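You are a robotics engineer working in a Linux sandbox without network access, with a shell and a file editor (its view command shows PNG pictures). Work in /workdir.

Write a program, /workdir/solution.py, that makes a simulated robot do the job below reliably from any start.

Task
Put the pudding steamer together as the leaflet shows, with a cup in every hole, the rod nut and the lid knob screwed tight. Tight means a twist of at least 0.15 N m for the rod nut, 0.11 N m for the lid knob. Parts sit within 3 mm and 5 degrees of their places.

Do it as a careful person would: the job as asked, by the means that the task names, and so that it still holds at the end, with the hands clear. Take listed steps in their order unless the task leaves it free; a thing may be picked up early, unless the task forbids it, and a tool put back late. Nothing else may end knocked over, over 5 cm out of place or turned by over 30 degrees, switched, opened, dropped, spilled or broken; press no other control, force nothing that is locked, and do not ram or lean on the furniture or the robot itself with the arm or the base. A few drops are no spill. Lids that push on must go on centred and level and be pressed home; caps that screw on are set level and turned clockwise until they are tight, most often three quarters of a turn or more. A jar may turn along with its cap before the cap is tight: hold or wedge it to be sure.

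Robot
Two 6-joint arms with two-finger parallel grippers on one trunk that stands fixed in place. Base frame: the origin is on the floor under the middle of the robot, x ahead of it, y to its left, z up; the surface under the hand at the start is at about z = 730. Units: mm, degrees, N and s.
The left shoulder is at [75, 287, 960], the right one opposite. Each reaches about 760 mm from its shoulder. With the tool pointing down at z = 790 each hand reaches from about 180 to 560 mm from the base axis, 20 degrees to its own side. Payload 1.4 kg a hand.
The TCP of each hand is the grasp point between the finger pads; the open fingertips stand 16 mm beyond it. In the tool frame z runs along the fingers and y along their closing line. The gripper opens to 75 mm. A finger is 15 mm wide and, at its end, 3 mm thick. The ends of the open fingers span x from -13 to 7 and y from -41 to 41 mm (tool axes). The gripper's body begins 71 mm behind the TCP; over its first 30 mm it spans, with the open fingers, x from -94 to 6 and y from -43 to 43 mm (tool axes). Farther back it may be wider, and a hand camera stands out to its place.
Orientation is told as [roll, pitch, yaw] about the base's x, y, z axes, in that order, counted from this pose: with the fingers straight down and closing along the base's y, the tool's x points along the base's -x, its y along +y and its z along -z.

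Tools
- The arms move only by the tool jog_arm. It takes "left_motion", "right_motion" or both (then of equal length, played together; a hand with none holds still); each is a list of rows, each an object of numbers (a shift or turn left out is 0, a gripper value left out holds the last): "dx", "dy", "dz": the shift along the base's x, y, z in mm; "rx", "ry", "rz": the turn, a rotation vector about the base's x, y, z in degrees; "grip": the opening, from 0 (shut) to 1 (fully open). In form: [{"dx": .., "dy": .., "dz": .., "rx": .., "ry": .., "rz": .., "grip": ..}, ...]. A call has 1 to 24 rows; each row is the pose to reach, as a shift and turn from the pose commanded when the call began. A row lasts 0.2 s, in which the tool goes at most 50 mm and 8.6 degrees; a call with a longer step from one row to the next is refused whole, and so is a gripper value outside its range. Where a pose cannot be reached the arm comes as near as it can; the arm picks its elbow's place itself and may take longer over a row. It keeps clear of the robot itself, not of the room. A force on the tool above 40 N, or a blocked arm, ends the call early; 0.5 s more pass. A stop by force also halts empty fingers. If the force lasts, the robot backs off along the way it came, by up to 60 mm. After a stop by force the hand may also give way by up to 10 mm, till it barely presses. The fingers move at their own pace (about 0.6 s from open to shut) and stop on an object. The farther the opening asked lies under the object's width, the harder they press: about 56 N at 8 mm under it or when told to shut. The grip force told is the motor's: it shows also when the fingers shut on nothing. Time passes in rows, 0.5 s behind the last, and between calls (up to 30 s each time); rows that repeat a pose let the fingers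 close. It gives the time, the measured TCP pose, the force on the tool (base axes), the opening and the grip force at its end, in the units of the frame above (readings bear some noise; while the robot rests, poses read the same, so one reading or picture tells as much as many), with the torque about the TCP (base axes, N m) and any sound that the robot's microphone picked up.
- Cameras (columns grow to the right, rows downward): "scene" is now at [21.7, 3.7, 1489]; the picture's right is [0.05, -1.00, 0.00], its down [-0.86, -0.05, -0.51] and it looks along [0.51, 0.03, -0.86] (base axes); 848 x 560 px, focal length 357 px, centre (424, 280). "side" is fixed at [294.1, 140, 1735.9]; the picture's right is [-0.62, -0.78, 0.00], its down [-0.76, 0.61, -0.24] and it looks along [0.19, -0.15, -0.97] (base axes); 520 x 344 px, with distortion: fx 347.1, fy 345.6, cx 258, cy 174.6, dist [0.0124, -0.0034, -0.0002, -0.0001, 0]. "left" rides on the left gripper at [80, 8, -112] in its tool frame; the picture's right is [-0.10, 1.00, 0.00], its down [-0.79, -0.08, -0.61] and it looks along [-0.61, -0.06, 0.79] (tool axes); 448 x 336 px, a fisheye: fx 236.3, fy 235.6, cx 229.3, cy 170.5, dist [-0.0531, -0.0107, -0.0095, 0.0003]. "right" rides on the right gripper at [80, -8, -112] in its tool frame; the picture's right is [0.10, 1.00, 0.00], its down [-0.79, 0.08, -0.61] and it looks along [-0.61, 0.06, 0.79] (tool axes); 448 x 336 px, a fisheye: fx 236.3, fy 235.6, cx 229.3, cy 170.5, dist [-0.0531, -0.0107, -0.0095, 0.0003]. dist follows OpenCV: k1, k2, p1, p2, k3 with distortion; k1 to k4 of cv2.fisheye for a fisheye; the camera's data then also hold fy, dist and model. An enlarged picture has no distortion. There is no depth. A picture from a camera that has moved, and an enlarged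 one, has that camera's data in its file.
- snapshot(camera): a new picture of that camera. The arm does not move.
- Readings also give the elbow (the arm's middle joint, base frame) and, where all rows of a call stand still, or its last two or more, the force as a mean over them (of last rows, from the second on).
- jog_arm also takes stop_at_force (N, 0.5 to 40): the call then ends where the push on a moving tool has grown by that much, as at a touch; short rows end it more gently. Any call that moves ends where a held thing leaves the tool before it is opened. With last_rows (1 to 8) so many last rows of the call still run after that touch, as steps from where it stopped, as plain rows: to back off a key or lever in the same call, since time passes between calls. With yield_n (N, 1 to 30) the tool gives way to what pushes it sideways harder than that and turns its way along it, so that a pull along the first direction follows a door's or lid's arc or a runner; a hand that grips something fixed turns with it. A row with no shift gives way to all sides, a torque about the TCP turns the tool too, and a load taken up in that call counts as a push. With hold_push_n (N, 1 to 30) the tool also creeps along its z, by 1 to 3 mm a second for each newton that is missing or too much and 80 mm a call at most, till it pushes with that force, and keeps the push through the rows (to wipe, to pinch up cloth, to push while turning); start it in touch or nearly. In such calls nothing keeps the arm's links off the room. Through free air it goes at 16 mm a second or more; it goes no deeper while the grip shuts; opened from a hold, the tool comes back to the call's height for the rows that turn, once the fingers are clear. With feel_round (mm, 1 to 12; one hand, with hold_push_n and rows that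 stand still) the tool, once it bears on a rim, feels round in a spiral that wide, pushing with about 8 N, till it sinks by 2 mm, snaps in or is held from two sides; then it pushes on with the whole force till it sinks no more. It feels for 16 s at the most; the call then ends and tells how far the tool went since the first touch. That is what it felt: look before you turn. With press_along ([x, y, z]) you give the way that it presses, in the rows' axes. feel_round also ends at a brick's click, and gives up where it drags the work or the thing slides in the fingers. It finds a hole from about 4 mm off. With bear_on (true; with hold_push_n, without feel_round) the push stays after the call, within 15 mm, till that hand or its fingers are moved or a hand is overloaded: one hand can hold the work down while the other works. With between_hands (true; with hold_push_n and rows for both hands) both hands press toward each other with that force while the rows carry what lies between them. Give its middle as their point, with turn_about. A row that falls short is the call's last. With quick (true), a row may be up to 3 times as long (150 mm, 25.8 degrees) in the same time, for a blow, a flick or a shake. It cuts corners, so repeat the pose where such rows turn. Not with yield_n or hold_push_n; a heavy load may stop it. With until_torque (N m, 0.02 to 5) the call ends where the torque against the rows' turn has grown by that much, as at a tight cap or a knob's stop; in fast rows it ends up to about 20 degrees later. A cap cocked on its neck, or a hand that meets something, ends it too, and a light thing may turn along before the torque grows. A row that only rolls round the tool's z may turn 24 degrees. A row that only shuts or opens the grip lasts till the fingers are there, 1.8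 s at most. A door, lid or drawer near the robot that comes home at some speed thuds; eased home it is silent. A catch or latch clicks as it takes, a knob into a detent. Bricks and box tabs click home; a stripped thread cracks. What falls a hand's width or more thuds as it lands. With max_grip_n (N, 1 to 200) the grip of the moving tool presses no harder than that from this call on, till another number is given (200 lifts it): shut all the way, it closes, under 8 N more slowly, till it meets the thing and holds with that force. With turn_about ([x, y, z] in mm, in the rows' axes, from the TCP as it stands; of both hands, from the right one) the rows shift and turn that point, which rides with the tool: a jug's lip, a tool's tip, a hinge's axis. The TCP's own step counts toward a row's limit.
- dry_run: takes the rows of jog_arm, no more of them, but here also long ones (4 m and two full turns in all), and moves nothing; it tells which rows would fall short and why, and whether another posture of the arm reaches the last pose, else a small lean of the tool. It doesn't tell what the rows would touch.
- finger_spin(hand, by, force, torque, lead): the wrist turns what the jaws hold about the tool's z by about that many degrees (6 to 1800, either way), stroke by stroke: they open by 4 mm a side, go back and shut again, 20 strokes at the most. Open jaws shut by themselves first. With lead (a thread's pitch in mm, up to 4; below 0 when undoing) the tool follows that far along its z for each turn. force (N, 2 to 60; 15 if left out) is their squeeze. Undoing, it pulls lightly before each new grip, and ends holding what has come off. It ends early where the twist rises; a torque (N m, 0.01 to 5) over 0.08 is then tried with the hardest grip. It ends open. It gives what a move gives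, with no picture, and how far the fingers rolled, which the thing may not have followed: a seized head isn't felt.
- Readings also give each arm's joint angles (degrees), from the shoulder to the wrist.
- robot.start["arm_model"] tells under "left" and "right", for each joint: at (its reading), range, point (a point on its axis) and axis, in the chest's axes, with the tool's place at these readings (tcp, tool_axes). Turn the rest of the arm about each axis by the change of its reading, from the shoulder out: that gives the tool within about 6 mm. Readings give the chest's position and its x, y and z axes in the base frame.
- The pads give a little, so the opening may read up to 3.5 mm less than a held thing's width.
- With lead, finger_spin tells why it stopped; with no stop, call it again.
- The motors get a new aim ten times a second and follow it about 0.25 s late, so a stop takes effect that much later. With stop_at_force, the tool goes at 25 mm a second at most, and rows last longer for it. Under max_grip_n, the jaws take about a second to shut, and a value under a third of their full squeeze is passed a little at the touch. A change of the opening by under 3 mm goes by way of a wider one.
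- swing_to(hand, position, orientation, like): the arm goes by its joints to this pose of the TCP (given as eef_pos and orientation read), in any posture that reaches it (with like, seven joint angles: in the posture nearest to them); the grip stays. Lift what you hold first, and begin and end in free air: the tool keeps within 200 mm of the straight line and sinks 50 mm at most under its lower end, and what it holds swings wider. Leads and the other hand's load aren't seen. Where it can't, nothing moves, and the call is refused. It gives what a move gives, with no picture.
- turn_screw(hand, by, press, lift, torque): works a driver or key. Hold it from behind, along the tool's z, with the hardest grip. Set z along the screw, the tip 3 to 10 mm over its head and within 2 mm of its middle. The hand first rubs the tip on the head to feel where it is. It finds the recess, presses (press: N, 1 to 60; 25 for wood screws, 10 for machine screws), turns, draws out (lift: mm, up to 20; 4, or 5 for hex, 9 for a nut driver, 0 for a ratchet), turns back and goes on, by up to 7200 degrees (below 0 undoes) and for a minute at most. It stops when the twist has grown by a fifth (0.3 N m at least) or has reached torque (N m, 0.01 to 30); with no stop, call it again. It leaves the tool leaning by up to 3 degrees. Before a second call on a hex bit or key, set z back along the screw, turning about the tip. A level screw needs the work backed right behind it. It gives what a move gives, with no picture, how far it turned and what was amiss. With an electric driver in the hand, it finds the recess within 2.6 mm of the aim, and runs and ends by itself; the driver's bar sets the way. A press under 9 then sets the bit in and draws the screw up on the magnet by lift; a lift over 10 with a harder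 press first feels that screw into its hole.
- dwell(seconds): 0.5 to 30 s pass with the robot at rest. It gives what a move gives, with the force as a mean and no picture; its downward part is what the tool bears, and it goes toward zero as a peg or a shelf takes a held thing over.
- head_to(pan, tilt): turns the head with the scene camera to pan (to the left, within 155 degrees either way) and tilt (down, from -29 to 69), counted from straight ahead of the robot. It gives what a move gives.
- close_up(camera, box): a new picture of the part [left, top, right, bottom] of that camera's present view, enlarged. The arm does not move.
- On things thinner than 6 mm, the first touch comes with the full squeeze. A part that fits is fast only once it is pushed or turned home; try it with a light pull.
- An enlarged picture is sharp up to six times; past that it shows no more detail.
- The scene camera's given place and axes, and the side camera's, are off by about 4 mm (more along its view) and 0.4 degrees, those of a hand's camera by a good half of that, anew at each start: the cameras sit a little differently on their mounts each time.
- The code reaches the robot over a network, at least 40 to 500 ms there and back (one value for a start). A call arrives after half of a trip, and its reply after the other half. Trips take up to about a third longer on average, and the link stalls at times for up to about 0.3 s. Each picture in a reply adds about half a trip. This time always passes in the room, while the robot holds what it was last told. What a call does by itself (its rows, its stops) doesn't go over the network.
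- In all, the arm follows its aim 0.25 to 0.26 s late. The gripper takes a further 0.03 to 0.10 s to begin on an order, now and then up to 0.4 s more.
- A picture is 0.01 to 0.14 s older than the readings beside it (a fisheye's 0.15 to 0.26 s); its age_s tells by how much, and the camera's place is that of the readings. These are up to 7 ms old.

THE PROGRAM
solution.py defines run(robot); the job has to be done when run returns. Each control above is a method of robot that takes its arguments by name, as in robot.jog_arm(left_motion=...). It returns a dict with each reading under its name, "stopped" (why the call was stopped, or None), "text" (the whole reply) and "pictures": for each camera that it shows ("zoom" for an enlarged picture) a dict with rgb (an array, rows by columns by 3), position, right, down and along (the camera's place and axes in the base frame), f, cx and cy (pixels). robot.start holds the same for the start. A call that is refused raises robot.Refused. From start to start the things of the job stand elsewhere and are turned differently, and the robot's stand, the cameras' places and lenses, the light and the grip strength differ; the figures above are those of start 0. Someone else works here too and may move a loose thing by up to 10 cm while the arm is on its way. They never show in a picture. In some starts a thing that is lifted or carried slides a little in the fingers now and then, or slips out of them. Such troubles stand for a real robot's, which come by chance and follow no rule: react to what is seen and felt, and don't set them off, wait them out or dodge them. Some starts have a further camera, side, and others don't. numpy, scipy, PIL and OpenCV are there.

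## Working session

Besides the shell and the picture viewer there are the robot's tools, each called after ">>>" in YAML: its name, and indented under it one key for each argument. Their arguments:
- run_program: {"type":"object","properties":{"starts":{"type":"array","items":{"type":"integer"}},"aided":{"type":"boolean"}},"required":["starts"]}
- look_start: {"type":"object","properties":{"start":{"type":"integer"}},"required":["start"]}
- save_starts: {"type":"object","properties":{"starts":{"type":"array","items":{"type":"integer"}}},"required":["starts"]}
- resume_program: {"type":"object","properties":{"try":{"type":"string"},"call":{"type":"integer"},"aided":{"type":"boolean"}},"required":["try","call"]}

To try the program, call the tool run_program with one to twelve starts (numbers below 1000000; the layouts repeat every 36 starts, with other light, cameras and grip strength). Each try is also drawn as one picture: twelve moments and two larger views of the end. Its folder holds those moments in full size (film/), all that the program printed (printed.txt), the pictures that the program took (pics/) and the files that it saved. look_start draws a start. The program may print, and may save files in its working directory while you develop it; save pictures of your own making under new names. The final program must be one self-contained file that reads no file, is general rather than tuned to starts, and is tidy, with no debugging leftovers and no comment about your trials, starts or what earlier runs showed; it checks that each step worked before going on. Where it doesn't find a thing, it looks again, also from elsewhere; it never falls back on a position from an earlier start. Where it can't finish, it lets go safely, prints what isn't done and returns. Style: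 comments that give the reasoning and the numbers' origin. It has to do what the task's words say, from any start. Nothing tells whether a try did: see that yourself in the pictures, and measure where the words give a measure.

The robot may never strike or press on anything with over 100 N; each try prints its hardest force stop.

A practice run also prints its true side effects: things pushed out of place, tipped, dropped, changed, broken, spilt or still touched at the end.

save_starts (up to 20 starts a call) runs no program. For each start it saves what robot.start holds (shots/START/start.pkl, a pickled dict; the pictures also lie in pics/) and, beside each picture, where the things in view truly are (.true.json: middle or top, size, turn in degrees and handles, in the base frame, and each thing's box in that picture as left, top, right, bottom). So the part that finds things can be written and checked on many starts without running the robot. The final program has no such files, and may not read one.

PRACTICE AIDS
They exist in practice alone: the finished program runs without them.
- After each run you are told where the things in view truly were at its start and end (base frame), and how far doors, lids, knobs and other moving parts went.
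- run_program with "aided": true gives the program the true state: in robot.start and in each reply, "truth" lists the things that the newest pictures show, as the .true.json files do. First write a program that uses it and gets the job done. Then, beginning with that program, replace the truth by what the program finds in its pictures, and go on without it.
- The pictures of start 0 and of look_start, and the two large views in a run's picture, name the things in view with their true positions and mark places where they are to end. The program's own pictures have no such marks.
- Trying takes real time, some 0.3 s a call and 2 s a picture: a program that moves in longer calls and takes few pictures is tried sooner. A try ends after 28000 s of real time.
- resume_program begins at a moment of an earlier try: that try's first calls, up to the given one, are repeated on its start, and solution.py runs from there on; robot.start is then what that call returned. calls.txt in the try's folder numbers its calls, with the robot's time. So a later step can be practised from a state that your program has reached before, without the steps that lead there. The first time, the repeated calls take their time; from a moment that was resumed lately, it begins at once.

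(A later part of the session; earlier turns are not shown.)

```bash
cd /workdir && cat src/s4_arm.py src/s5_survey.py
```

```text
# ======================================================================================
# The arms. Their readings are off by up to 10 mm and 6 degrees, so each arm learns its own
# errors from its camera, and all poses below are true ones unless they are called "read".
# ======================================================================================

# Joint ranges and link lengths are those of robot.start["arm_model"]; its third joint never moves.
JOINT_RANGE = np.array([[-148, 173], [-88, 118], [2, 175], [-88, 88], [2, 178], [-118, 118]], float)
UPPER_ARM, FOREARM, WRIST, HAND = 264.0, np.array([245.0, 0, 60]), 74.0, np.array([44.0, 0, 166.35])
FULL_OPENING = 75.0
FRICTION_LAG = np.array([0.12, 0.33, 0.25, 0.3, 0.28, 0.2])  # by how much each joint trails its command, as measured
STIFFNESS = np.array([1.4, 1.4, 1.4, 0.2, 0.2, 0.2])  # N m a degree, from the torque readings against that lag

# What an arm's errors are made of, each with its usual size and its spread. The load is the hand's own
# weight: it bends the joints, and lays the two last ones against one side of their play.
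ERROR_GROUPS = dict(zero=([0, 0, 1, 0, 0, 0], [1.5, 1.5, 1.8, 2.2, 1.5, 2.2]), bend=([0, -0.2, 0.7, 1, 3], [0.3, 0.5, 1, 1, 3]),
                    play=([0, 0], [0.2, 0.2]), frame=([2, 0, 0, 0, -0.8, 0], [7, 7, 4, 0.4, 0.4, 0.5]),
                    tool=([0] * 6, [1.2, 1.2, 1.2, 0.3, 0.3, 0.3]), local=([0] * 6, [0.9, 0.9, 0.7, 0.2, 0.2, 0.2]))
USUAL_ERRORS, ERROR_SPREAD = (np.concatenate(column).astype(float) for column in zip(*ERROR_GROUPS.values()))
LOCAL = slice(-6, None)  # what no joint error explains holds only near the posture in which it was seen


class Link:
    """The robot, with its newest readings."""

    def __init__(self, robot):
        self.robot, self.readings = robot, robot.start

    def call(self, control, **arguments):
        try:
            reply = getattr(self.robot, control)(**arguments)
        except self.robot.Refused as refusal:
            raise Trouble(f"{control} was refused: {refusal}") from None
        if "left_eef_pos" in reply:
            self.readings = reply
        return reply

    def snapshot(self, camera):
        return self.call("snapshot", camera=camera)["pictures"][camera]

    def close_up(self, camera, box):
        return self.call("close_up", camera=camera, box=[int(edge) for edge in box])["pictures"]["zoom"]


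class Arm:
    def __init__(self, link, name):
        self.link, self.name, self.side = link, name, 1 if name == "left" else -1
        self.shoulder = np.array(link.readings["chest position"]) + [60, 300 * self.side, 0]
        self.aim = self.read()  # the pose last commanded, from which a call's rows are counted
        self.target, self.way = self.joints(), np.zeros(6)  # the posture it was meant to give; how each joint last turned
        self.errors, self.doubt = USUAL_ERRORS.copy(), np.diag(ERROR_SPREAD ** 2)
        self.seen_at = self.joints()
        self.mount = inverse(self.aim) @ Picture(link.readings["pictures"][name]).pose  # the camera, in the tool's axes
        self.held = None  # the part in the fingers, with its pose in the tool's axes
        self.calibrated = False

    # ---- readings ----

    def reading(self, what):
        return self.link.readings[f"{self.name}_{what}"]

    def read(self):
        roll, pitch, yaw = self.reading("orientation")
        return pose(rz(yaw) @ ry(pitch) @ rx(roll) @ DOWN, self.reading("eef_pos"))

    def joints(self):
        joints = self.inverse_kinematics(self.read())
        return np.delete(self.reading("joint angles"), 2) if joints is None else joints

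    def opening(self):
        return self.reading("width")

    def pose(self):
        return self.true_pose(self.joints())

    # ---- kinematics ----

    def chain(self, joints):
        """The tool's pose, and for joints 2 to 6 a point on the axis and the axis."""
        swivel = rz(-self.side * joints[0])
        forward = swivel @ ry(joints[1:4].sum() - 180)
        second = self.shoulder + 20 * swivel[:, 0]
        elbow = second + swivel @ ry(joints[1]) @ (UPPER_ARM * UP)
        fourth = elbow + swivel @ ry(joints[1] + joints[2] - 90) @ FOREARM
        wrist = fourth - WRIST * forward[:, 2]
        axes = forward @ rx(self.side * (joints[4] - 90)) @ rz(self.side * joints[5]) @ DOWN
        return (pose(axes, wrist + axes @ HAND), np.array([second, elbow, fourth, wrist, wrist]),
                np.array([swivel[:, 1]] * 3 + [self.side * forward[:, 0], -self.side * axes[:, 2]]))

    def inverse_kinematics(self, read):
        wrist = read[:3, 3] - read[:3, :3] @ HAND - self.shoulder
        swivel = heading(wrist)
        rest = rz(-swivel) @ read[:3, :3] @ DOWN
        pitch = np.arctan2(rest[0, 2], rest[2, 2])
        out, up = length(wrist[:2]) - 20 + WRIST * np.sin(pitch), wrist[2] + WRIST * np.cos(pitch)
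        forearm = length(FOREARM)
        cosine = (out ** 2 + up ** 2 - UPPER_ARM ** 2 - forearm ** 2) / (2 * UPPER_ARM * forearm)
        if abs(cosine) >= 1:
            return None
        bend = np.arccos(cosine)
        second = np.degrees(np.arctan2(out, up) - np.arctan2(forearm * np.sin(bend), UPPER_ARM + forearm * cosine))
        third = np.degrees(bend + np.arctan2(FOREARM[2], FOREARM[0]))
        return np.array([-self.side * swivel, second, third, np.degrees(pitch) + 180 - second - third,
                         90 - self.side * np.degrees(np.arcsin(rest[1, 2])), self.side * heading(rest[1, 1::-1])])

    def true_pose(self, joints, errors=None):
        if errors is None:
            errors = self.errors.copy()
            errors[LOCAL] *= self.nearness(joints)
        zero, bend, play, frame, tool, local = np.split(errors, [6, 11, 13, 19, 25])
        read, points, axes = self.chain(joints)
        # The weights (N) of upper arm, forearm, wrist and hand are rough: only the course of the load matters.
        weights, places = np.array([10, 9, 4.5, 10]), np.r_[(points[:3] + points[1:4]) / 2, [carry(read, [-39, 0, -96])]]
        levers = places[None] - points[:, None]
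        borne = weights * (np.arange(4) >= np.array([0, 1, 2, 3, 3])[:, None])
        load = (borne * (levers[..., 0] * axes[:, None, 1] - levers[..., 1] * axes[:, None, 0])).sum(1) / 1000
        bent = joints + zero + np.r_[0, bend * load] + np.r_[0, 0, 0, 0, play * np.tanh(load[3:] / [0.05, 0.01])]
        result = self.chain(bent)[0] @ pose(turn(tool[3:]), tool[:3])
        return nudged(nudged(result, frame, np.array([450, 0, TABLE + 100])), local)

    def nearness(self, joints):
        return np.exp(-(length(joints - self.seen_at) / 35) ** 2)

    def joints_for(self, goal, margin=0.0):
        """The joint readings that put the tool truly at the goal; None if it is out of reach."""
        read = goal
        for _ in range(1 if margin else 3):  # one pass is near enough for telling what is in reach
            joints = self.inverse_kinematics(read)
            if joints is None:
                return None
            read = goal @ inverse(self.true_pose(joints)) @ read
        joints = self.inverse_kinematics(read)
        if joints is None or (abs(joints - JOINT_RANGE.mean(1)) > np.ptp(JOINT_RANGE, axis=1) / 2 - margin).any():
            return None
        # The elbow is straight at 14 degrees; near there the hand can hardly be steered.
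        return joints if joints[2] > 20 + 3 * margin else None

    def reaches(self, *goals, margin=4.0):
        return all(self.joints_for(goal, margin) is not None for goal in goals)

    # ---- learning the errors ----

    def expect(self):
        """The tool's pose now, its covariance, and how it depends on the errors."""
        joints = self.joints()
        fade = np.ones(len(self.errors))
        fade[LOCAL] = 0.9 * self.nearness(joints)
        self.errors = self.errors * fade
        self.doubt = self.doubt * np.outer(fade, fade) + np.diag((1 - fade ** 2) * ERROR_SPREAD ** 2)
        self.seen_at = joints
        now = self.true_pose(joints, self.errors)
        slopes = np.array([step_between(now, self.true_pose(joints, self.errors + 0.05 * change)) / 0.05
                           for change in np.eye(len(self.errors))]).T
        return now, slopes @ self.doubt @ slopes.T, slopes

    def learn(self, slopes, before, step, after):
        """Take in that the tool was seen a step from where it was expected, and its covariance shrank."""
        gain = self.doubt @ slopes.T @ np.linalg.inv(before)
        self.errors = self.errors + gain @ step
        self.doubt = self.doubt - gain @ (before - after) @ gain.T

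    # ---- moving ----

    def give(self, joints):
        """The degrees by which each joint gives way when the tool presses down with 1 N."""
        tool, points, axes = self.chain(joints)
        return np.r_[0, -np.cross(axes, tool[:3, 3] - points)[:, 2]] / 1000 / STIFFNESS

    def send(self, aims, grip=None, **options):
        """Command these read poses, one a row, or more rows where a step is longer than a row may be."""
        poses = []
        for start, end in zip([self.aim] + aims, aims):
            step = step_between(start, end)
            count = 1 + int(max(length(step[:3]) / 48, length(step[3:]) / 8.4))
            poses += [nudged(start, step * (k + 1) / count) for k in range(count)]
        for first in range(0, len(poses), 24):
            rows = [dict(zip(("dx", "dy", "dz", "rx", "ry", "rz"), step_between(self.aim, aim).tolist()))
                    for aim in poses[first:first + 24]]
            if grip is not None:
                rows[min(1, len(rows) - 1)]["grip"] = float(np.clip(grip / FULL_OPENING, 0, 1))
            reply = self.link.call("jog_arm", **{f"{self.name}_motion": rows}, **options)
            self.aim = poses[first + len(rows) - 1]
            why = reply["stopped"] or reply.get(f"{self.name} hand out of reach, approached as far as the arm can")
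            if why:
                self.aim, self.target, self.way = self.read(), self.joints(), np.zeros(6)
                raise Trouble(f"the {self.name} arm stopped: {why}")

    def follow(self, postures, pace=35.0, grip=None, press=0.0, **options):
        """Go by the joints through these postures, at up to pace mm and 7.5 degrees a row, pressing down with so many N.
        Each joint is commanded ahead by its friction lag."""
        aims = []
        for end in postures:
            step = step_between(self.chain(self.target)[0], self.chain(end)[0])
            count = 1 + int(max(length(step[:3]) / pace, length(step[3:]) / 7.5, abs(end - self.target).max() / 7.5))
            self.way = np.clip(self.way + (end - self.target) / FRICTION_LAG, -1, 1)
            for joints in np.linspace(self.target, end, count + 1)[1:]:
                aims.append(self.chain(joints + self.way * FRICTION_LAG + press * self.give(joints))[0])
            self.target = end
        # The last pose goes twice, to be at rest for a picture; but to stand still under a hard push counts as being blocked.
        self.send(aims + aims[-1:] * int(press < 10), grip, **options)

    def postures(self, goals):
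        postures = [self.joints_for(goal) for goal in goals]
        if any(joints is None for joints in postures):
            raise Trouble(f"the {self.name} arm cannot reach {np.round(goals[-1][:3, 3])}")
        return postures

    @staticmethod
    def straight(start, goal):
        step = step_between(start, goal)
        count = 1 + int(max(length(step[:3]) / 15, length(step[3:]) / 7))
        return [nudged(start, step * (k + 1) / count) for k in range(count)]

    def slide(self, goal, pace=15.0, **options):
        """Go to the goal along a straight line."""
        self.follow(self.postures(self.straight(self.true_pose(self.target), goal)), pace, **options)

    def miss(self):
        """The step from where the tool was sent to where it is."""
        return step_between(self.chain(self.target)[0], self.read())

    def trim(self, share=1.0):
        """In free air, take the miss as a fault of the command: the weight of a load, or a call that was cut short."""
        self.aim = nudged(self.aim, share * self.miss())

    def sink(self, goal, pace):
        """Go down to the goal. Friction leaves the hand up to 8 mm short in some postures; a touch would show as a force."""
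        self.slide(goal, pace)
        if self.miss()[2] > 2.5 and self.reading("force")[2] < 4:
            self.trim(0.9)
            self.slide(goal, pace)

    def land(self, goal, tolerance=1.5, tries=4, point=(0, 0, 0)):
        """Bring a point of the tool to rest at its goal in free air. Returns by how far it missed, sideways.
        Each try arrives from above, as the joints only get over their sticking with a run-up."""
        end, above = self.postures([goal, shifted(goal, 8 * UP)])
        run_up = np.where(above - end < -0.1, -1, 1) * np.maximum(abs(above - end), 2.5 * FRICTION_LAG)
        for attempt in range(tries):
            self.follow([end + run_up, end + run_up, end + run_up / 2, end], 7.0)
            gap = carry(self.pose(), point) - carry(goal, point)
            if length(gap) > (12 if attempt else 30):
                raise Trouble(f"the {self.name} hand is held up {length(gap):.0f} mm from its goal")
            if length(gap[:2]) < tolerance and abs(gap[2]) < 1 + tolerance:
                break
            self.trim(1.0 if length(gap) > 2.5 else 0.6)
        return length(gap[:2])

    def grip(self, opening, force=200.0, press=0.0):
        """Open or shut the fingers, in a row of their own, which lasts till they are there. Before that, the
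        command gives up its lead, or the jolt would let the joints creep on."""
        self.send([self.chain(self.target + press * self.give(self.target))[0]] * 3, opening, max_grip_n=force)
# ======================================================================================
# Finding the parts with the head's camera. Colour tells where something lies, and the
# edges tell what it is and how it lies.
# ======================================================================================

TILE = np.array([212, 140])  # a part of the head's picture that comes back enlarged four times


def warmth(picture):
    """The logarithm of red over blue. Its differences do not depend on light or colour cast."""
    logs = np.log(cv2.GaussianBlur(picture.rgb.astype(np.float32), (0, 0), 1.0) + 3)
    return logs[..., 0] - logs[..., 2]


def level_grid(frame, near, far, half_width, spacing):
    """Points on a level rectangle that runs along a frame's x."""
    x, y = np.meshgrid(np.arange(near, far, spacing), np.arange(-half_width, half_width, spacing), indexing="ij")
    return carry(frame, np.dstack([x, y, 0 * x]))


def seen_at(picture, camera, image, points):
    """What an image of the picture's size shows at these points."""
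    return sample(image, picture.project(carry(inverse(camera.pose), points)))


def find_board(picture, camera):
    """The board is the one large blue thing on the table."""
    grid = level_grid(pose(place=(TABLE + BOARD_THICKNESS) * UP), 100, 1000, 700, 4.0)
    view = seen_at(picture, camera, warmth(picture), grid)
    blue = np.float32(view < np.percentile(view, 3) + 0.25)
    size = np.int32(BOARD_HALF[::-1] / 2)
    filled = 2 * cv2.boxFilter(blue, -1, tuple(size), normalize=False) - cv2.boxFilter(blue, -1, tuple(size + 16), normalize=False)
    board = Body(pose(place=grid[np.unravel_index(filled.argmax(), filled.shape)]), "board")
    fit = Fit([picture], camera, [board], [Freedom([board], [12, 12, 0, 0, 0, 3])]).search().refine()
    if fit.support(board) < 0.4:
        raise Trouble("the board is not in sight")
    board.pose = fit.pose_of(board)
    return board


def mosaic(link, wide, camera, points):
    """One enlarged picture that holds all these points, put together from close-ups of the head's picture."""
    pixels = wide.project(carry(inverse(camera.pose), points))
    size = np.array([wide.width, wide.height])
    count = np.minimum(np.ceil(np.ptp(pixels, axis=0) / TILE), size // TILE).astype(int)
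    corner = np.clip((pixels.min(0) + pixels.max(0) - count * TILE) / 2, 0, size - count * TILE).astype(int)
    tiles = []
    for row, column in np.ndindex(*count[::-1]):
        left, top = corner + TILE * [column, row]
        tile = link.close_up("scene", [left, top, left + TILE[0], top + TILE[1]])
        exposure = wide.rgb[top:top + TILE[1], left:left + TILE[0]].mean((0, 1)) / np.mean(tile["rgb"], (0, 1))
        tiles.append(dict(tile, rgb=tile["rgb"] * exposure))  # each close-up has an exposure of its own
    rgb = np.vstack([np.hstack([tile["rgb"] for tile in tiles[k:k + count[0]]]) for k in range(0, len(tiles), count[0])])
    return Picture(dict(tiles[0], rgb=rgb * 130 / rgb.mean()))  # as bright as the edges' thresholds expect


STOCK = {"pan": 1, "lid": 1, "footed tier": 1, "flat tier": 1, "cup": 6, "knob": 1, "tube": 1, "nut": 1}
LARGE = ("pan", "lid", "footed tier", "flat tier")
# The height of the face that shows as a patch of colour; steel walls only mirror what they stand on.
FACES = {"pan": 40, "lid": 62, "footed tier": 26, "flat tier": 2, "cup": 28, "knob": 22, "tube": 38, "nut": 14}
PERIODS = {"pan": 180, "footed tier": 120, "flat tier": 120}  # after this turn they look the same again
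# How a small part may lean: first as it lies on its side, then as it does on the board's edge.
LEANS = {"cup": (69, 180, 22, 45, 95), "knob": (70, 180, 90, 40), "tube": (90, 70), "nut": (90, 180, 50)}


def overlap(part, other):
    """Whether two parts that lie loose would be in each other."""
    smaller, larger = sorted((part, other), key=lambda body: body.shape.radius)
    near = length(part.middle() - other.middle()) < 0.7 * (part.shape.radius + other.shape.radius)
    return near or level_distance(smaller.middle(), larger.middle()) < larger.shape.radius or larger.distance(smaller.skin()) < -6


class Survey:
    """The search for parts in one picture. Screens are other things that hide some of the table."""

    def __init__(self, scene, picture, camera, known, screens=()):
        self.scene, self.picture, self.camera, self.known, self.screens = scene, picture, camera, list(known), list(screens)
        self.eye = camera.pose[:3, 3]
        self.grid = level_grid(scene.board.pose, -BOARD_HALF[0] - 85, BOARD_HALF[0] + 130, BOARD_HALF[1] + 110, 2.0)
        self.in_sight = picture.inside(picture.project(carry(inverse(camera.pose), self.grid)))
        for screen in screens:
            back = inverse(screen.pose)
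            self.in_sight[self.in_sight] = ~screen.shape.hides(carry(back, self.grid[self.in_sight]), carry(back, self.eye))
        warm = warmth(picture)
        warm -= np.median(seen_at(picture, camera, warm, self.grid)[self.in_sight & (scene.ground(self.grid) > TABLE)])
        # Against the board, grey things measure 0.17 to 0.6, the wood 0.86 and brass over 1.3. The opening
        # takes away the grey seam in which the board's blue and the wood's brown mix.
        grey = cv2.morphologyEx(np.float32((warm > 0.17) & (warm < 0.62)), cv2.MORPH_OPEN, np.ones((3, 3)))
        self.grey, self.brass = (seen_at(picture, camera, cv2.blur(mask, (3, 3)), self.grid) * self.in_sight
                                 for mask in (grey, np.float32(warm > 1.3)))
        for part in known:
            self.explain(part)

    def cover(self, part):
        """The cells of the grid that a part hides."""
        points = part.skin()
        points = self.eye + (points - self.eye) * (self.grid[0, 0, 2] - self.eye[2]) / (points[:, 2:] - self.eye[2])
        cells = (points - self.grid[0, 0]) @ self.scene.board.pose[:3, 1::-1] / 2
        mask = cv2.fillConvexPoly(np.zeros_like(self.grey), cv2.convexHull(np.int32(np.round(cells))), 1)
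        return cv2.dilate(mask, np.ones((3, 3)))

    def explain(self, part):
        rest = 1 - self.cover(part)
        self.grey, self.brass = self.grey * rest, self.brass * rest

    def clutter(self):
        """Points of the table beside the board that other things stand on: all that has not the hue of the wood in front of it."""
        logs = np.log(seen_at(self.picture, self.camera, cv2.blur(np.float32(self.picture.rgb), (5, 5)), self.grid) + 3)
        hue = logs - logs.mean(2, keepdims=True)
        other = np.float32(np.linalg.norm(hue - np.median(hue[10:30], axis=(0, 1)), axis=2) > 0.15)
        other *= abs(carry(inverse(self.scene.board.pose), self.grid)[..., 1]) > BOARD_HALF[1] + 12
        for part in self.known:
            other *= 1 - self.cover(part)
        return self.grid[::3, ::3][cv2.morphologyEx(other, cv2.MORPH_OPEN, np.ones((7, 7)))[::3, ::3] > 0]

    def patches(self, mask, radii):
        """The middles of round patches with these radii, the clearest first."""
        merit = np.zeros_like(mask)
        for radius in radii:
            reach = np.hypot(*np.mgrid[-radius - 6:radius + 7, -radius - 6:radius + 7]) * 2
            disc, halo = np.float32(reach < radius), np.float32((reach > 1.25 * radius + 2) & (reach < 1.25 * radius + 12))
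            merit = np.maximum(merit, np.sqrt(radius) * cv2.filter2D(mask, -1, disc / disc.sum() - 1.2 * halo / halo.sum()))
        for _ in range(14):
            cell = np.unravel_index(merit.argmax(), merit.shape)
            if merit[cell] < 0.6:
                return
            near = np.linalg.norm(self.grid - self.grid[cell], axis=2) < 1.2 * max(radii)
            merit[near] = 0
            yield self.grid[cell], near

    def settle(self, part):
        """Slide a part along the line of sight till it rests on what is under it."""
        sight = unit(part.middle() - self.eye)
        shifts = np.arange(-40, 60, 1.0)[:, None] * sight / -sight[2]
        skin = part.skin()
        points = skin[skin[:, 2] < skin[:, 2].min() + 14] + shifts[:, None]
        gaps = (points[..., 2] - self.scene.ground(points, -2.5)).min(1)
        first = np.argmax(gaps < 0.5)
        part.pose = shifted(part.pose, shifts[first] + max(gaps[first], -0.5) * sight / -sight[2])
        return part

    def guesses(self, name, point, lean):
        """A part with this lean, turned every way, its patch of colour on the line of sight through the point."""
        period = 360 if lean % 180 else PERIODS.get(name, 1)
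        for way in range(0, period, 5 if name in LARGE else 15):
            axes, middle = rz(way) @ ry(lean), SHAPES[name].height / 2
            face = middle * axes[:, 2] + (FACES[name] - middle) * abs(axes[2, 2]) * UP
            yield self.settle(Body(pose(axes, point - face), name))

    def fit(self, part, doubt, picture=None):
        near = [other for other in self.known if length(other.place() - part.place()) < 200]
        return Fit([picture or self.picture], self.camera, [part], [Freedom([part], doubt, part.middle())], near + self.screens + [self.scene.board])

    def adjust(self, part, picture=None):
        """Bring a part that is placed within a few mm onto its edges. Returns the share of them that it meets."""
        # On the board's edge, the footed tier may tip as soon as a foot is over it, another large part once its middle is.
        may_tip = part.name == "footed tier" or (part.name in LARGE and self.scene.ground(part.place(), -8) == TABLE)
        upright = abs(part.pose[2, 2]) > 0.999 and not (may_tip and np.ptp(self.scene.ground(part.skin())) > 0)
        lean = 0 if upright else 7
        for search in (True, False):
            fit = self.fit(part, [2.5, 2.5, 0, lean, lean, 6 if part.name in PERIODS else lean], picture)
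            fit = (fit.search() if search else fit).refine()
            part.pose = fit.pose_of(part)
            self.settle(part)
        part.doubt = np.array([1, 1, 0.3 + lean / 7, 0.2 + lean / 2, 0.2 + lean / 2, 1 + lean / 2])
        return fit.support(part) * min(1, fit.count(part) / 50)  # a few points in sight prove nothing

    def oddness(self, part):
        """How much speaks against a part's lying this way: parts mostly stand, and lean only on the board's edge."""
        odd = 0.25 * any(length(part.middle() - place) < 20 for name, place in self.scene.ruled_out if name == part.name)
        odd += 0.12 * (abs(carry(inverse(self.scene.board.pose), part.middle())[1]) > BOARD_HALF[1] + 45)  # among other things
        if part.pose[2, 2] > 0.9999:
            return odd + 0.2 * (part.place()[2] - self.scene.ground(part.place()) > 4)
        if part.name in LARGE:
            return odd + 0.06
        if min(abs(lean_of(part.pose) - lean) for lean in LEANS[part.name][:2]) < 8:
            return odd + 0.06
        base = 2 * part.shape.outline[1, 0]  # with one side of this on the board, it leans the least
        propped = np.ptp(self.scene.ground(part.skin())) > 0 and lean_of(part.pose) > np.degrees(np.arcsin(BOARD_THICKNESS / base)) - 4
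        return odd + (0.06 if propped else 0.3)

    def ranked(self, name, point, lean, reach):
        """Guesses near a point by how well they meet the coarse edges, each at its two best places."""
        steps = np.array(list(itertools.product(np.arange(-reach, reach + 1, 3.0 if name in LARGE else 1.5), repeat=2)))
        found = []
        for part in self.guesses(name, point, lean):
            fit = self.fit(part, [1, 1, 0, 0, 0, 0])
            fit.draw()
            scores = fit.score(steps, 3 if name in LARGE else 2, 0.3) * min(1, fit.count(part) / 40)
            for _ in range(2):
                best = scores.argmax()
                found.append((scores[best], Body(shifted(part.pose, [*steps[best], 0]), name)))
                scores[np.linalg.norm(steps - steps[best], axis=1) < 3.5] = 0
        return sorted(found, key=lambda entry: -entry[0])

    def recognise(self, names, point, patch):
        """The part that best explains a patch of colour, and how well. Only a fit to the fine edges
        can tell the parts and their leans apart."""
        found = []
        for name in names:
            for lean in (0, *LEANS.get(name, ())):
                for _, part in self.ranked(name, point, lean, 24 if name in LARGE else 12)[:3]:
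                    support = self.adjust(part)
                    left_over = (patch * (1 - self.cover(part))).sum() / (patch.sum() + 10)
                    found.append((support - left_over - self.oddness(part), part))
        return max(found, key=lambda entry: entry[0])

    def candidates(self, names, colour, radii, wanted):
        """What patches of colour may be; then, by edges alone, upright parts that are still wanted."""
        for point, near in self.patches(getattr(self, colour), radii):
            missing, patch = [name for name in names if name in wanted], getattr(self, colour) * near
            if missing and patch.sum() > 5:
                yield self.recognise(missing, point, patch)
        for name in names:
            if name in wanted and name not in PERIODS:
                found = [self.ranked(name, point, 0, 24)[0] for point in self.grid[12::24, 12::24][self.in_sight[12::24, 12::24]]]
                for _, part in sorted(found, key=lambda entry: -entry[0])[:12]:
                    yield self.adjust(part) - self.oddness(part) - 0.05, part

    def confirm(self, part):
        """Whether a part still lies where it did."""
        seen = Body(part.pose, part.name)
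        if self.adjust(seen) - self.oddness(seen) < 0.6:
            return False
        self.accept(seen, [part.name], [])
        return True

    def search(self, wanted, enlarge=None):
        """Look for these parts, the large ones first, as they may hide the others. Returns those found.
        In an enlarged picture a part meets 60 to 95 % of its edges, and other things rarely half of them.
        A plain picture cannot tell them apart, so enlarge then has to give an enlarged one of each candidate."""
        found, wanted = [], list(wanted)
        for group in ((LARGE, "grey", (70,)), (("nut",), "brass", (11,)), (("cup", "knob", "tube"), "grey", (8, 15, 24))):
            doubtful = []
            for merit, part in self.candidates(*group, wanted):
                if enlarge and merit > 0.45:
                    merit = self.adjust(part, enlarge(part)) - self.oddness(part) - 0.1 if self.fits_in(part, wanted) else 0
                if merit > 0.65:
                    self.accept(part, wanted, found)
                elif merit > 0.45:
                    doubtful.append((merit, part))
            for _, part in sorted(doubtful, key=lambda entry: -entry[0]):
                self.accept(part, wanted, found)
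        return found

    def fits_in(self, part, wanted):
        return part.name in wanted and not any(overlap(part, other) for other in self.known)

    def accept(self, part, wanted, found):
        if self.fits_in(part, wanted):
            wanted.remove(part.name)
            found.append(part)
            self.known.append(part)
            self.explain(part)
```

```bash
cd /workdir && ls; ls tries 2>/dev/null | tail -20; cat dev/mk.sh; cat dev/aid.py; cat dev/gates.py
```

```text
dev
final_candidate.py
pics
runs
shots
solution.py
src
start0
#!/bin/bash
# mk.sh [folder call [sure]] : development solution.py
cd /workdir
if [ -z "$1" ]; then A=""; else A=",('$1',$2),${3:-True}"; fi
printf "import sys; sys.path.insert(0,'/workdir/dev')\nfrom aid import *\ndef run(robot): dev_run(robot$A)\n" > solution.py
# development wrappers: logs, pictures of fits, states for resuming. Nothing here changes what the program does.
from lib import *
import lib, functools, traceback
def fmt(w):
    if isinstance(w,np.ndarray): return '['+' '.join('%.1f'%x for x in w.ravel())+']'
    if isinstance(w,(float,np.floating)): return '%.2f'%w
    return str(w)
LOG=open('log.txt','w'); N=[0]; CALLS=[0]; STATE={'truth':None,'clock':0,'depth':0,'t0':time.time()}
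def log(*words): LOG.write(f'{CALLS[0]:4d} '+'  '*STATE['depth']+' '.join(map(fmt,words))+'\n'); LOG.flush()
def caller(n=2):
    f=sys._getframe(n)
    while f.f_code.co_filename.endswith('aid.py') or f.f_code.co_name.startswith('<'): f=f.f_back
    return f.f_code.co_name
def note(what,fit):
    N[0]+=1; name=f'{CALLS[0]:04d}_{N[0]:03d}_{what}'
    moved=[f'{p.name[:4]}{fmt(step_between(p.pose,fit.pose_of(p,minor=False)))}' for p in fit.parts if p.name and np.abs(step_between(p.pose,fit.pose_of(p,minor=False))).max()>.8][:3]
    log('*',name,*(['cam',step_between(fit.camera.pose,fit.pose_of(fit.camera))] if what!='inspect_held' else []),*[f'{(p.name or "g")[:4]}:{fit.count(p)}:{fit.support(p):.2f}' for p in fit.parts if fit.count(p)>8],*moved)
    ims=[]
    for k,v in enumerate(fit.views):
        p=v['picture']; keep=p.rgb; p.rgb=np.uint8(np.clip(keep,0,255)); ims.append(overlay(fit,k,(448 if len(fit.views)>1 or p.height<500 else p.height)/p.height,r=.9)); p.rgb=keep
    if ims: Image.fromarray(np.hstack(ims)).save(name+'.jpg',quality=85)
    al=[fit.camera]+fit.parts+fit.screens
    pickle.dump(dict(what=what,pics=[dict(p.raw,rgb=np.uint8(np.clip(p.raw['rgb'],0,255))) for p in fit.pictures],major=fit.major,cam=fit.camera.pose,camfit=fit.pose_of(fit.camera),parts=[(p.name,p.pose,fit.pose_of(p),p.doubt) for p in fit.parts],screens=[(p.name,p.pose,getattr(p.shape,'half',0)) for p in fit.screens],
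        freedoms=[([al.index(b) for b in f.bodies if b in al],f.basis,f.pivot) for f in fit.freedoms],truth=STATE.get('truth')),open(name+'.pkl','wb'))
_refine=Fit.refine
def refine(self,*a,**k):
    r=_refine(self,*a,**k); who=caller()
    if who not in ('adjust','find_turn','find_board','tried'): note(who,self)
    return r
Fit.refine=refine
_pi=Picture.__init__
def pi(self,d): _pi(self,d); self.raw=d
Picture.__init__=pi
_call=Link.call
def call(self,control,**k):
    try: r=_call(self,control,**k)
    except Trouble as e: log('!! refused',e); raise
    CALLS[0]+=1; STATE['clock']=r.get('clock',STATE['clock'])
    if r.get('truth'): STATE['truth']=r['truth']
    odd=[l for l in r.get('text','').split('\n') if any(w in l.lower() for w in ('sound','hear','left the','slip','out of reach','microph'))]
    if r.get('stopped') or odd: log('!!',control,r.get('stopped'),odd)
    return r
Link.call=call
def true_of(part):
    c=[t for t in STATE['truth'] or [] if NAMES.get(t['name'])==part.name]
    return min(c,key=lambda t:length(part.middle()-t['centre'])) if c else None
def versus(S,parts):
    out=[]
    for p in parts:
        t=true_of(p); out.append(f'{p.name[:4]}{fmt(p.middle())}l{lean_of(p.pose):.0f}'+(f' e{fmt(p.middle()-t["centre"])}t{t["tilt"]:.0f}' if t else ''))
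    return '; '.join(out)
def desc(arm,tool): return f"{arm.name[0]}{np.degrees(np.arcsin(np.clip(tool[2,0],-1,1)))*-1:.0f}/{wrap(heading(tool[:3,1])-90-heading(tool[:3,3]-arm.shoulder)):.0f}"
def trace(cls,name,before=None,after=None,static=False):
    f=getattr(cls,name)
    def g(*a,**k):
        if before: log(name,*before(*a,**k)); STATE['depth']+=1
        try: r=f(*a,**k)
        except Trouble as e:
            if not getattr(e,'told',0): log('!! TROUBLE in',name,e); e.told=1
            raise
        finally: STATE['depth']-=bool(before)
        if after: log(name+'=',*after(r,*a,**k))
        return r
    setattr(cls,name,staticmethod(g) if static else g)
def feel(arm): return ('F',np.array(arm.reading('force')),'Tz',arm.reading('torque')[2],'w',arm.opening())
trace(Arm,'land',None,lambda r,arm,goal,*a,**k:(caller(3),'miss',step_between(goal,arm.pose()),*feel(arm)))
trace(Arm,'slide',None,lambda r,arm,goal,*a,**k:(caller(3),goal[:3,3],'miss',step_between(goal,arm.pose()),*feel(arm)))
trace(Arm,'grip',None,lambda r,arm,*a,**k:(*a,*feel(arm)))
trace(Hands,'travel',None,lambda r,H,arm,goal,*a,**k:(desc(arm,goal),goal[:3,3],'miss',step_between(goal,arm.pose())))
trace(Hands,'pick',lambda H,p,m:(p.name,p.middle(),'lean',lean_of(p.pose),desc(m.arm,p.pose@inverse(m.hold)),'cost',m.cost))
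trace(Hands,'put',lambda H,arm,seat:(seat.name,seat.place()),lambda r,H,arm,seat:(versus(H.scene,[H.scene.one('pan'),seat.part]),))
trace(Hands,'set_down',lambda H,m:(desc(m.arm,m.goal@inverse(m.hold)),m.goal[:3,3],lean_of(m.goal)))
trace(Hands,'pass_gate',lambda arm,aim,look,*a:a,lambda r,*a:(r,),static=True)
trace(Hands,'screw',lambda H,seat:(seat.name,))
trace(Hands,'tighten',lambda arm,tool,*a:a,lambda r,*a:r,static=True)
trace(Hands,'pull_pan',lambda H,pull:(pull,))
trace(Hands,'centre_tiers',lambda H,t:(t,H.tiers_off()))
trace(Hands,'see_stack',None,lambda r,H,*a:(H.tiers_off(),versus(H.scene,H.scene.stack()[:2])))
trace(Hands,'look_at',None,lambda r,H,arm,p,*a:(versus(H.scene,[p]),*[f'over seat {fmt(p.place()-s.place())}' for s in H.scene.seats if s.part is p]))
trace(Hands,'calibrate',lambda H,arm:(arm.name,))
trace(Hands,'put_aside',lambda H,arm:(arm.name,))
trace(Hands,'go_to_view',None,None)
trace(Scene,'survey',lambda S,h:(),lambda r,S,h:(versus(S,S.parts),'MISSING',S.missing(h)))
trace(Scene,'search_stack',lambda S,p,n,**k:(n,k))
_follow=Arm.follow
def follow(self,*a,**k):
    r=_follow(self,*a,**k)
    if caller() in ('tighten','screw','put'): log('follow',caller(),'press',k.get('press',0),'miss',self.miss(),*feel(self))
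    return r
Arm.follow=follow
class Pk(pickle.Pickler):
    def persistent_id(s,o):
        if isinstance(o,Link): return 'link'
        if isinstance(o,Shape): return 'shape:'+next(n for n,x in SHAPES.items() if x is o)
class Up(pickle.Unpickler):
    def persistent_load(s,i): return s.link if i=='link' else SHAPES[i[6:]]
def checkpoint(job,what):
    log(f'===== {what} clock {STATE["clock"]:.0f} real {time.time()-STATE["t0"]:.0f}'); Pk(open(f'state_{CALLS[0]}.pkl','wb')).dump(job)
_step=Job.step
def step(self,seat): checkpoint(self,f'seat {self.scene.seats.index(seat)} {seat.name}'); return _step(self,seat)
Job.step=step
_stock=Job.take_stock
def take_stock(self,*a,**k): checkpoint(self,'take_stock'); return _stock(self,*a,**k)
Job.take_stock=take_stock
def restore(folder,call,robot=None,link=None):
    u=Up(open(f'/workdir/runs/{folder}/state_{call}.pkl','rb')); u.link=link or Link(robot); CALLS[0]=call; job=u.load()
    job.hands.planner.__dict__.setdefault('failures',[]); job.hands.planner.__dict__.setdefault('attempt',None); job.scene.__dict__.setdefault('clutter',KDTree(np.zeros((0,2)))); return job
def dev_run(robot,resume=None,sure=True):
    try:
        if resume:
            job=restore(*resume,robot)
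            job.sure=sure
            if not sure:
                for arm in job.hands.arms: arm.aim,arm.target,arm.way=arm.read(),arm.joints(),np.zeros(6)
        else: job=Job(robot)
        job.run()
    except Exception: log(traceback.format_exc()); raise
    finally: log(f'===== end clock {STATE["clock"]:.0f} real {time.time()-STATE["t0"]:.0f}')
def test_round():
    """once: forget the small parts and find them again from the hands"""
    f=Hands.look_round
    def g(self):
        Hands.look_round=f; keep=list(self.scene.parts)
        gone=[p for p in keep if p.name in ('nut','knob','tube')]+sorted([p for p in keep if p.name=='cup'],key=lambda p:-p.place()[0]-500*(lean_of(p.pose)>10))[:2]
        self.scene.parts=[p for p in keep if p not in gone]; t=time.time(); log('ROUND gone',versus(self.scene,gone))
        f(self); log('ROUND found',versus(self.scene,[p for p in self.scene.parts if p not in keep]),'missing',self.scene.missing(),time.time()-t)
        self.scene.parts=keep
    Hands.look_round=g
    _s=Survey.search
    def search(self,wanted,*a):
        r=_s(self,wanted,*a)
        if self.screens:
            log('  round:',versus(self.scene,r)); pickle.dump((self.picture.raw,self.camera.pose,self.screens[0].pose,self.scene.board.pose,[(p.name,p.pose) for p in self.known if p not in r],wanted),open(f'round_{CALLS[0]}.pkl','wb'))
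        return r
    Survey.search=search
import sys,re,glob
rows=[]
for f in sorted(sum([glob.glob(f'/workdir/runs/{p}*/log.txt') for p in sys.argv[1:]],[])):
    name=None
    for l in open(f):
        m=re.match(r'\s*\d+ put (\w+ ?\w*) \[([-\d.]+) ([-\d.]+)',l)
        if m: name=m[1].strip(); n=0; pitch=None; xy=(m[2],m[3]); hs=[]; continue
        if not name: continue
        m=re.search(r'travel= ([lr])(-?\d+)/',l)
        if m and pitch is None: pitch=int(m[2]); arm=m[1]
        if 'land= pass_gate' in l: n+=1
        m=re.search(r'look_at=.*over seat \[\S+ \S+ (\S+)\]',l)
        if m: hs.append(m[1])
        if 'put=' in l or 'TROUBLE' in l:
            rows.append((name,pitch,n,'T' if 'TROUBLE' in l else '',f.split('/')[-2],hs)); name=None
for nm in ('nut','knob','tube','flat tier','cup','lid','footed tier'):
    r=sorted([x for x in rows if x[0]==nm and x[1] is not None],key=lambda x:x[1])
    if nm=='cup':
        import collections; d=collections.defaultdict(list)
        for x in r: d[x[1]//10*10].append(x[2])
        print(nm,{k:(len(v),round(sum(v)/len(v),2)) for k,v in d.items()})
    else: print(nm,' '.join(f'{p}:{n}{t}'+(f'({h[0]})' if h else '') for _,p,n,t,_,h in r))
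```

```bash
cd /workdir && ls runs | tail -12; ls runs/040_start41; cat runs/040_start41/printed.txt | head -30; python3 dev/gates.py 02 03; cat dev/pics.py
```

```text
034_start17
034_start18
034_start19
035_start17
036_start17
037_start17
038_start17
039_start17
040_start36
040_start40
040_start41
040_start49
calls.txt
film
film.png
pics
printed.txt
solution.py
Setback: the nut is not where it was expected: 29% of its edges are seen.
Setback: a nut has not been found.
Setback: the nut is not where it was expected: 23% of its edges are seen.
Setback: a nut has not been found.
Setback: a nut has not been found.
Setback: a nut has not been found.
Setback: a nut has not been found.
Setback: a nut has not been found.
Setback: a nut has not been found.
Setback: a nut has not been found.
Setback: a nut has not been found.
Setback: a nut has not been found.
Not done: nut, lid, knob.
nut 9:4(7.4) 10:6 10:2 14:4 15:4 15:4(7.2) 19:2(7.6) 20:4 20:2(7.0) 25:2 25:2(7.7) 30:5 34:4(7.9) 34:2(7.5) 44:4(7.9)
knob 10:4 10:2 15:5(3.9) 16:2(3.6) 16:2(4.0) 20:2 20:4 20:2(4.2) 25:2 25:2(4.2) 25:2(3.6) 30:2 30:2(4.1) 39:2(4.4) 40:2(4.0)
tube 10:1 10:1 11:1 11:1(-1.1) 15:1 15:1 15:1(-0.7) 15:3(-0.5) 16:1 20:3 20:3 20:1(-0.3) 20:1(-1.2) 20:1(-1.8) 21:1 30:1(-0.8) 35:1 35:1(-0.5)
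flat tier 10:1T 10:1 10:1 10:1(0.2) 15:1 15:1 15:1(0.2) 15:1(0.3) 20:1 20:1 20:3(0.1) 20:1(-0.0) 30:1 30:1 30:1(0.1) 30:1(0.1) 35:1 40:1(0.4) 41:1
cup {0: (11, 1.0), 10: (31, 1.0), 20: (43, 1.4), 30: (18, 1.0), 40: (7, 1.0), 50: (1, 1.0)}
lid 30:2 30:2(-0.8) 35:2(-0.7) 35:2(0.1) 35:2(1.8) 35:2(0.3) 36:4 36:2(0.4) 40:2 41:2 45:0T 45:2 45:4 45:2(0.5) 45:2(-0.1) 45:2(0.4)
footed tier 10:2 10:2 10:2(0.2) 15:2 15:2(0.2) 30:2 30:2 30:2(-0.2) 35:2 35:2(0.1) 40:2(0.2) 40:2(0.2) 45:2 50:2 50:2(0.3) 51:2 55:2 55:2 55:2 55:2(0.3)
import sys; sys.path.insert(0,'/workdir/dev')
from lib import *
d='/workdir/runs/'+sys.argv[1]+'/pics/'; S=int(sys.argv[2]); cols=int(sys.argv[3])
import glob
fs=[glob.glob(d+f'{int(n):03d}_*.png')[0] for n in sys.argv[4:]]
ims=[]
for f in fs:
    im=Image.open(f).convert('RGB'); ims.append(np.array(im.resize((S*im.width//max(im.size),S*im.height//max(im.size)),Image.LANCZOS)))
sheet(ims,cols,labels=[os.path.basename(f) for f in fs])
```

```bash
cd /workdir && sed -n 372,440p runs/040_start41/calls.txt | cut -c1-220
```

```text
372 571.1 s snapshot
373 571.4 s close_up
374 573.5 s jog_arm
375 575.1 s jog_arm
376 576.8 s jog_arm
377 577.0 s snapshot
378 577.2 s close_up
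379 579.4 s jog_arm
380 581.3 s jog_arm
381 583.1 s jog_arm
382 585.0 s jog_arm
383 586.9 s jog_arm
384 588.4 s jog_arm
385 590.1 s jog_arm
386 590.2 s snapshot
387 590.5 s close_up
388 592.6 s jog_arm
389 594.1 s jog_arm
390 595.2 s jog_arm
391 599.9 s jog_arm
392 601.6 s jog_arm
393 603.7 s jog_arm
394 603.9 s snapshot
395 604.1 s close_up
396 605.5 s jog_arm
397 606.8 s jog_arm
398 611.9 s jog_arm
399 612.0 s snapshot
400 612.4 s close_up
401 612.6 s close_up
402 612.9 s close_up
403 613.2 s close_up
404 626.2 s jog_arm
405 626.4 s snapshot
406 633.5 s jog_arm
407 633.7 s snapshot
408 639.4 s jog_arm
409 639.5 s snapshot
410 645.4 s jog_arm
411 645.5 s snapshot
412 651.2 s jog_arm
413 655.7 s jog_arm
414 655.9 s snapshot
415 661.2 s jog_arm
416 661.3 s snapshot
417 666.8 s jog_arm
418 667.0 s snapshot
419 672.2 s jog_arm
420 672.4 s snapshot
421 674.4 s jog_arm
422 675.7 s jog_arm
423 678.8 s jog_arm
424 679.0 s snapshot
425 679.3 s close_up
426 679.6 s close_up
427 679.8 s close_up
428 680.1 s close_up
429 697.5 s jog_arm
430 697.7 s snapshot
431 698.0 s close_up
432 699.4 s jog_arm
433 700.6 s jog_arm
434 705.1 s jog_arm
435 705.3 s snapshot
436 705.6 s close_up
437 705.9 s close_up
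438 706.1 s close_up
439 706.4 s close_up
440 719.6 s jog_arm
```

```bash
cd /workdir && ls shots | tr '\n' ' '; ls runs/040_start41/film; ls runs | tr '\n' ' '
```

```text
0 1 10 11 12 13 14 15 16 17 18 19 2 3 4 5 6 7 8 9 00_0s.png
01_60s.png
02_108s.png
03_184s.png
04_289s.png
05_451s.png
06_612s.png
07_773s.png
08_907s.png
09_1046s.png
10_1182s.png
11_1321s.png
002_start0 003_start0 004_start0 004_start6 005_start6 006_start6 007_start6 008_start6 009_start0 010_start1 010_start10 010_start12 010_start15 010_start16 010_start17 010_start18 010_start19 010_start3 010_start8 011_start10 012_start10 013_start10 014_start10 015_start10 016_start10 017_start10 018_start10 019_start10 020_start10 021_start10 022_start10 023_start10 024_start10 025_start10 026_start10 027_start10 028_start36 028_start37 028_start39 028_start40 028_start44 028_start46 028_start48 028_start50 028_start51 028_start52 028_start53 028_start55 029_start1 029_start10 029_start6 029_start8 030_start11 030_start15 030_start16 030_start3 031_start3 032_start11 032_start15 032_start16 032_start3 033_start10 033_start11 033_start12 033_start3 034_start14 034_start17 034_start18 034_start19 035_start17 036_start17 037_start17 038_start17 039_start17 040_start36 040_start40 040_start41 040_start49 
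```

View /workdir/runs/040_start41/film.png

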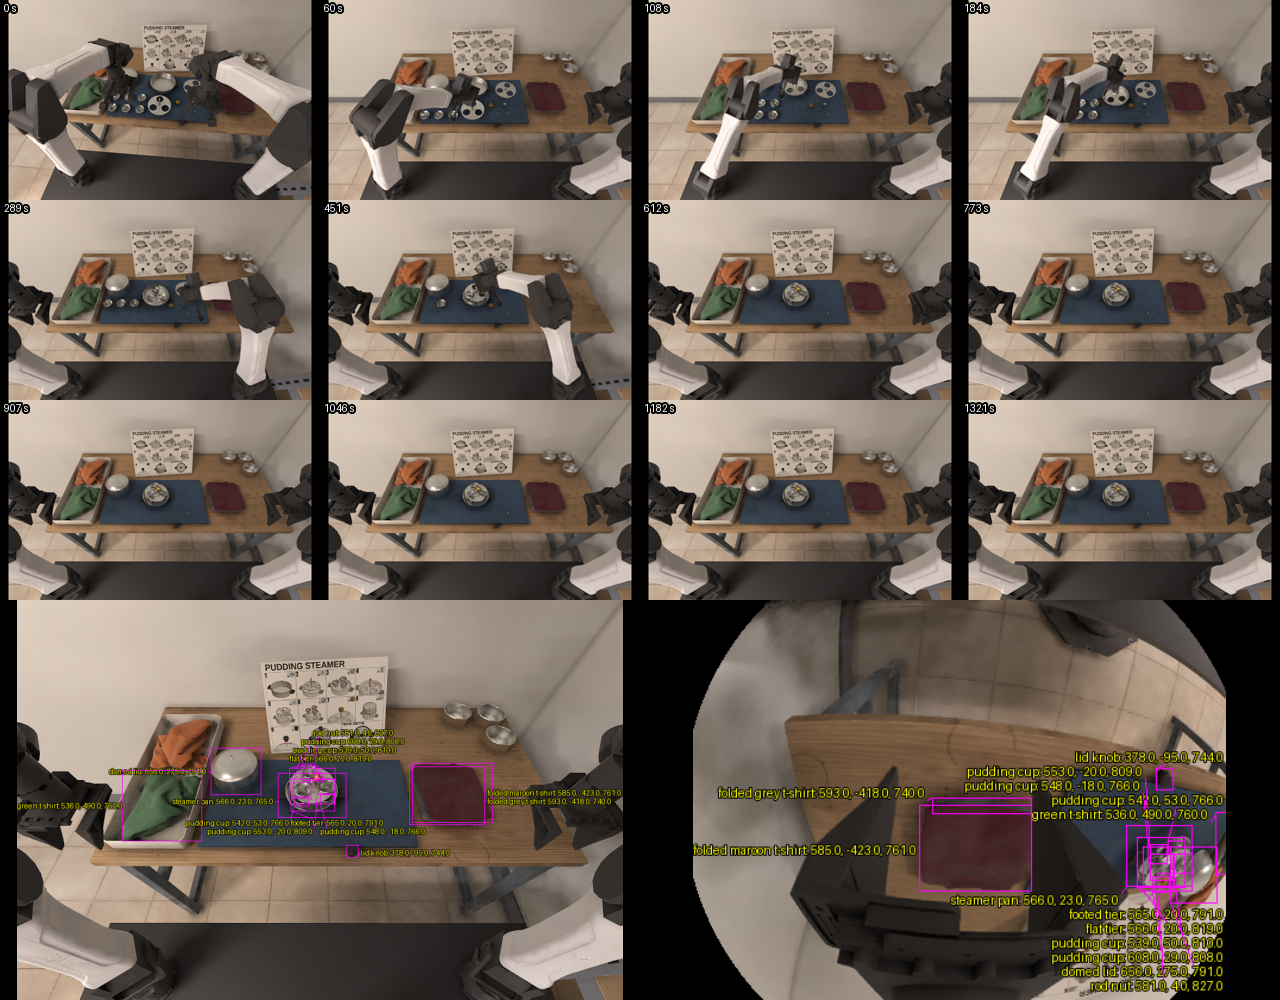

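```bash
cd /workdir/dev && ls -t | head -50 | tr '\n' ' '; echo; cat lib.py | head -60; grep -l "planner.pull\|\.pull(" *.py
```

```text
gates.py pics.py build.py __pycache__ aid.py offs.py seat.py plan.py rnd.py ed.py sv2.py hist2.py hist.py t17.py mk.sh t16.py a.py sv.py b.py refit.py t13.py t12.py t11.py lidfit2.py lidfit.py range.py stiff.py t10.py t9.py exp_nut2.py exp_nut1.py t8.py off.py tr6.py t7.py t6.py t5.py t4.py t3.py bundle.pkl dims.py t2.py t1.py lib.py odd.py ba.py err3.py err2.py fit1.py err1.py 
# loads the sections of the solution into this namespace
import glob as _g, pickle, time, sys, os
for _f in sorted(_g.glob('/workdir/src/s[0-9]*.py')):
    exec(compile(open(_f).read(),_f,'exec'))
np.set_printoptions(precision=2,suppress=True,linewidth=170)
from PIL import Image
NAMES={'steamer pan':'pan','footed tier':'footed tier','spacer tube':'tube','flat tier':'flat tier','pudding cup':'cup','domed lid':'lid','rod nut':'nut','lid knob':'knob','steamer board':'board'}
def load(f): return pickle.load(open(f,'rb'))
def truth_parts(truth):
    out=[]
    for t in truth:
        n=NAMES.get(t['name'])
        if not n: continue
        c=np.array(t['centre'],float); z=t['foot_top_z'][0]
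        if n=='board': b=Body(pose(rz(t['yaw']+90),[c[0],c[1],742]),n)
        else: b=Body(pose(rz(t['yaw']+(90 if 'tier' in n else 0)),[c[0],c[1],z]),n)
        b.tilt=t['tilt']; b.centre=c; out.append(b)
    return out
def overlay(fit,k=0,sc=1.0,crop=None,r=1.0):
    v=fit.views[k]; im=cv2.resize(v['picture'].rgb,None,fx=sc,fy=sc,interpolation=cv2.INTER_CUBIC)
    met=v.get('met',np.ones(len(v['pixels']),bool))
    for (u,w),m in zip(v['pixels'],met):
        cv2.circle(im,(int((u+.5)*sc*16-8),int((w+.5)*sc*16-8)),int(16*r),(0,255,0) if m else (255,0,0),-1,cv2.LINE_AA,4)
    if crop is not None:
        u,w=((v['pixels'].min(0)+v['pixels'].max(0))/2*sc).astype(int); im=np.array(Image.fromarray(im).crop((u-crop//2,w-crop//2,u+crop//2,w+crop//2)))
    return im
def sheet(ims,cols,out='/tmp/m.png',labels=None):
    w=max(i.shape[1] for i in ims);h=max(i.shape[0] for i in ims); W=np.zeros((h*(-(-len(ims)//cols)),w*cols,3),np.uint8)
    for k,i in enumerate(ims):
        W[k//cols*h:k//cols*h+i.shape[0],k%cols*w:k%cols*w+i.shape[1]]=i
        if labels: cv2.putText(W,str(labels[k]),(k%cols*w+3,k//cols*h+13),cv2.FONT_HERSHEY_SIMPLEX,.45,(255,255,0),1,cv2.LINE_AA)
    Image.fromarray(W).save(out)
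def section(pic,cam,frame,rmax,z0,z1,sc=10):
    """resample a picture on the axial plane of a part that faces the camera"""
    loc=carry(inverse(frame),cam[:3,3]); e=toward(heading(loc)+90)
    r,z=np.meshgrid(np.arange(-rmax,rmax,1/sc),np.arange(z1,z0,-1/sc))
    im=sample(pic.rgb,pic.project(carry(inverse(cam)@frame,r[...,None]*e+z[...,None]*UP)))
    return im
plan.py
```

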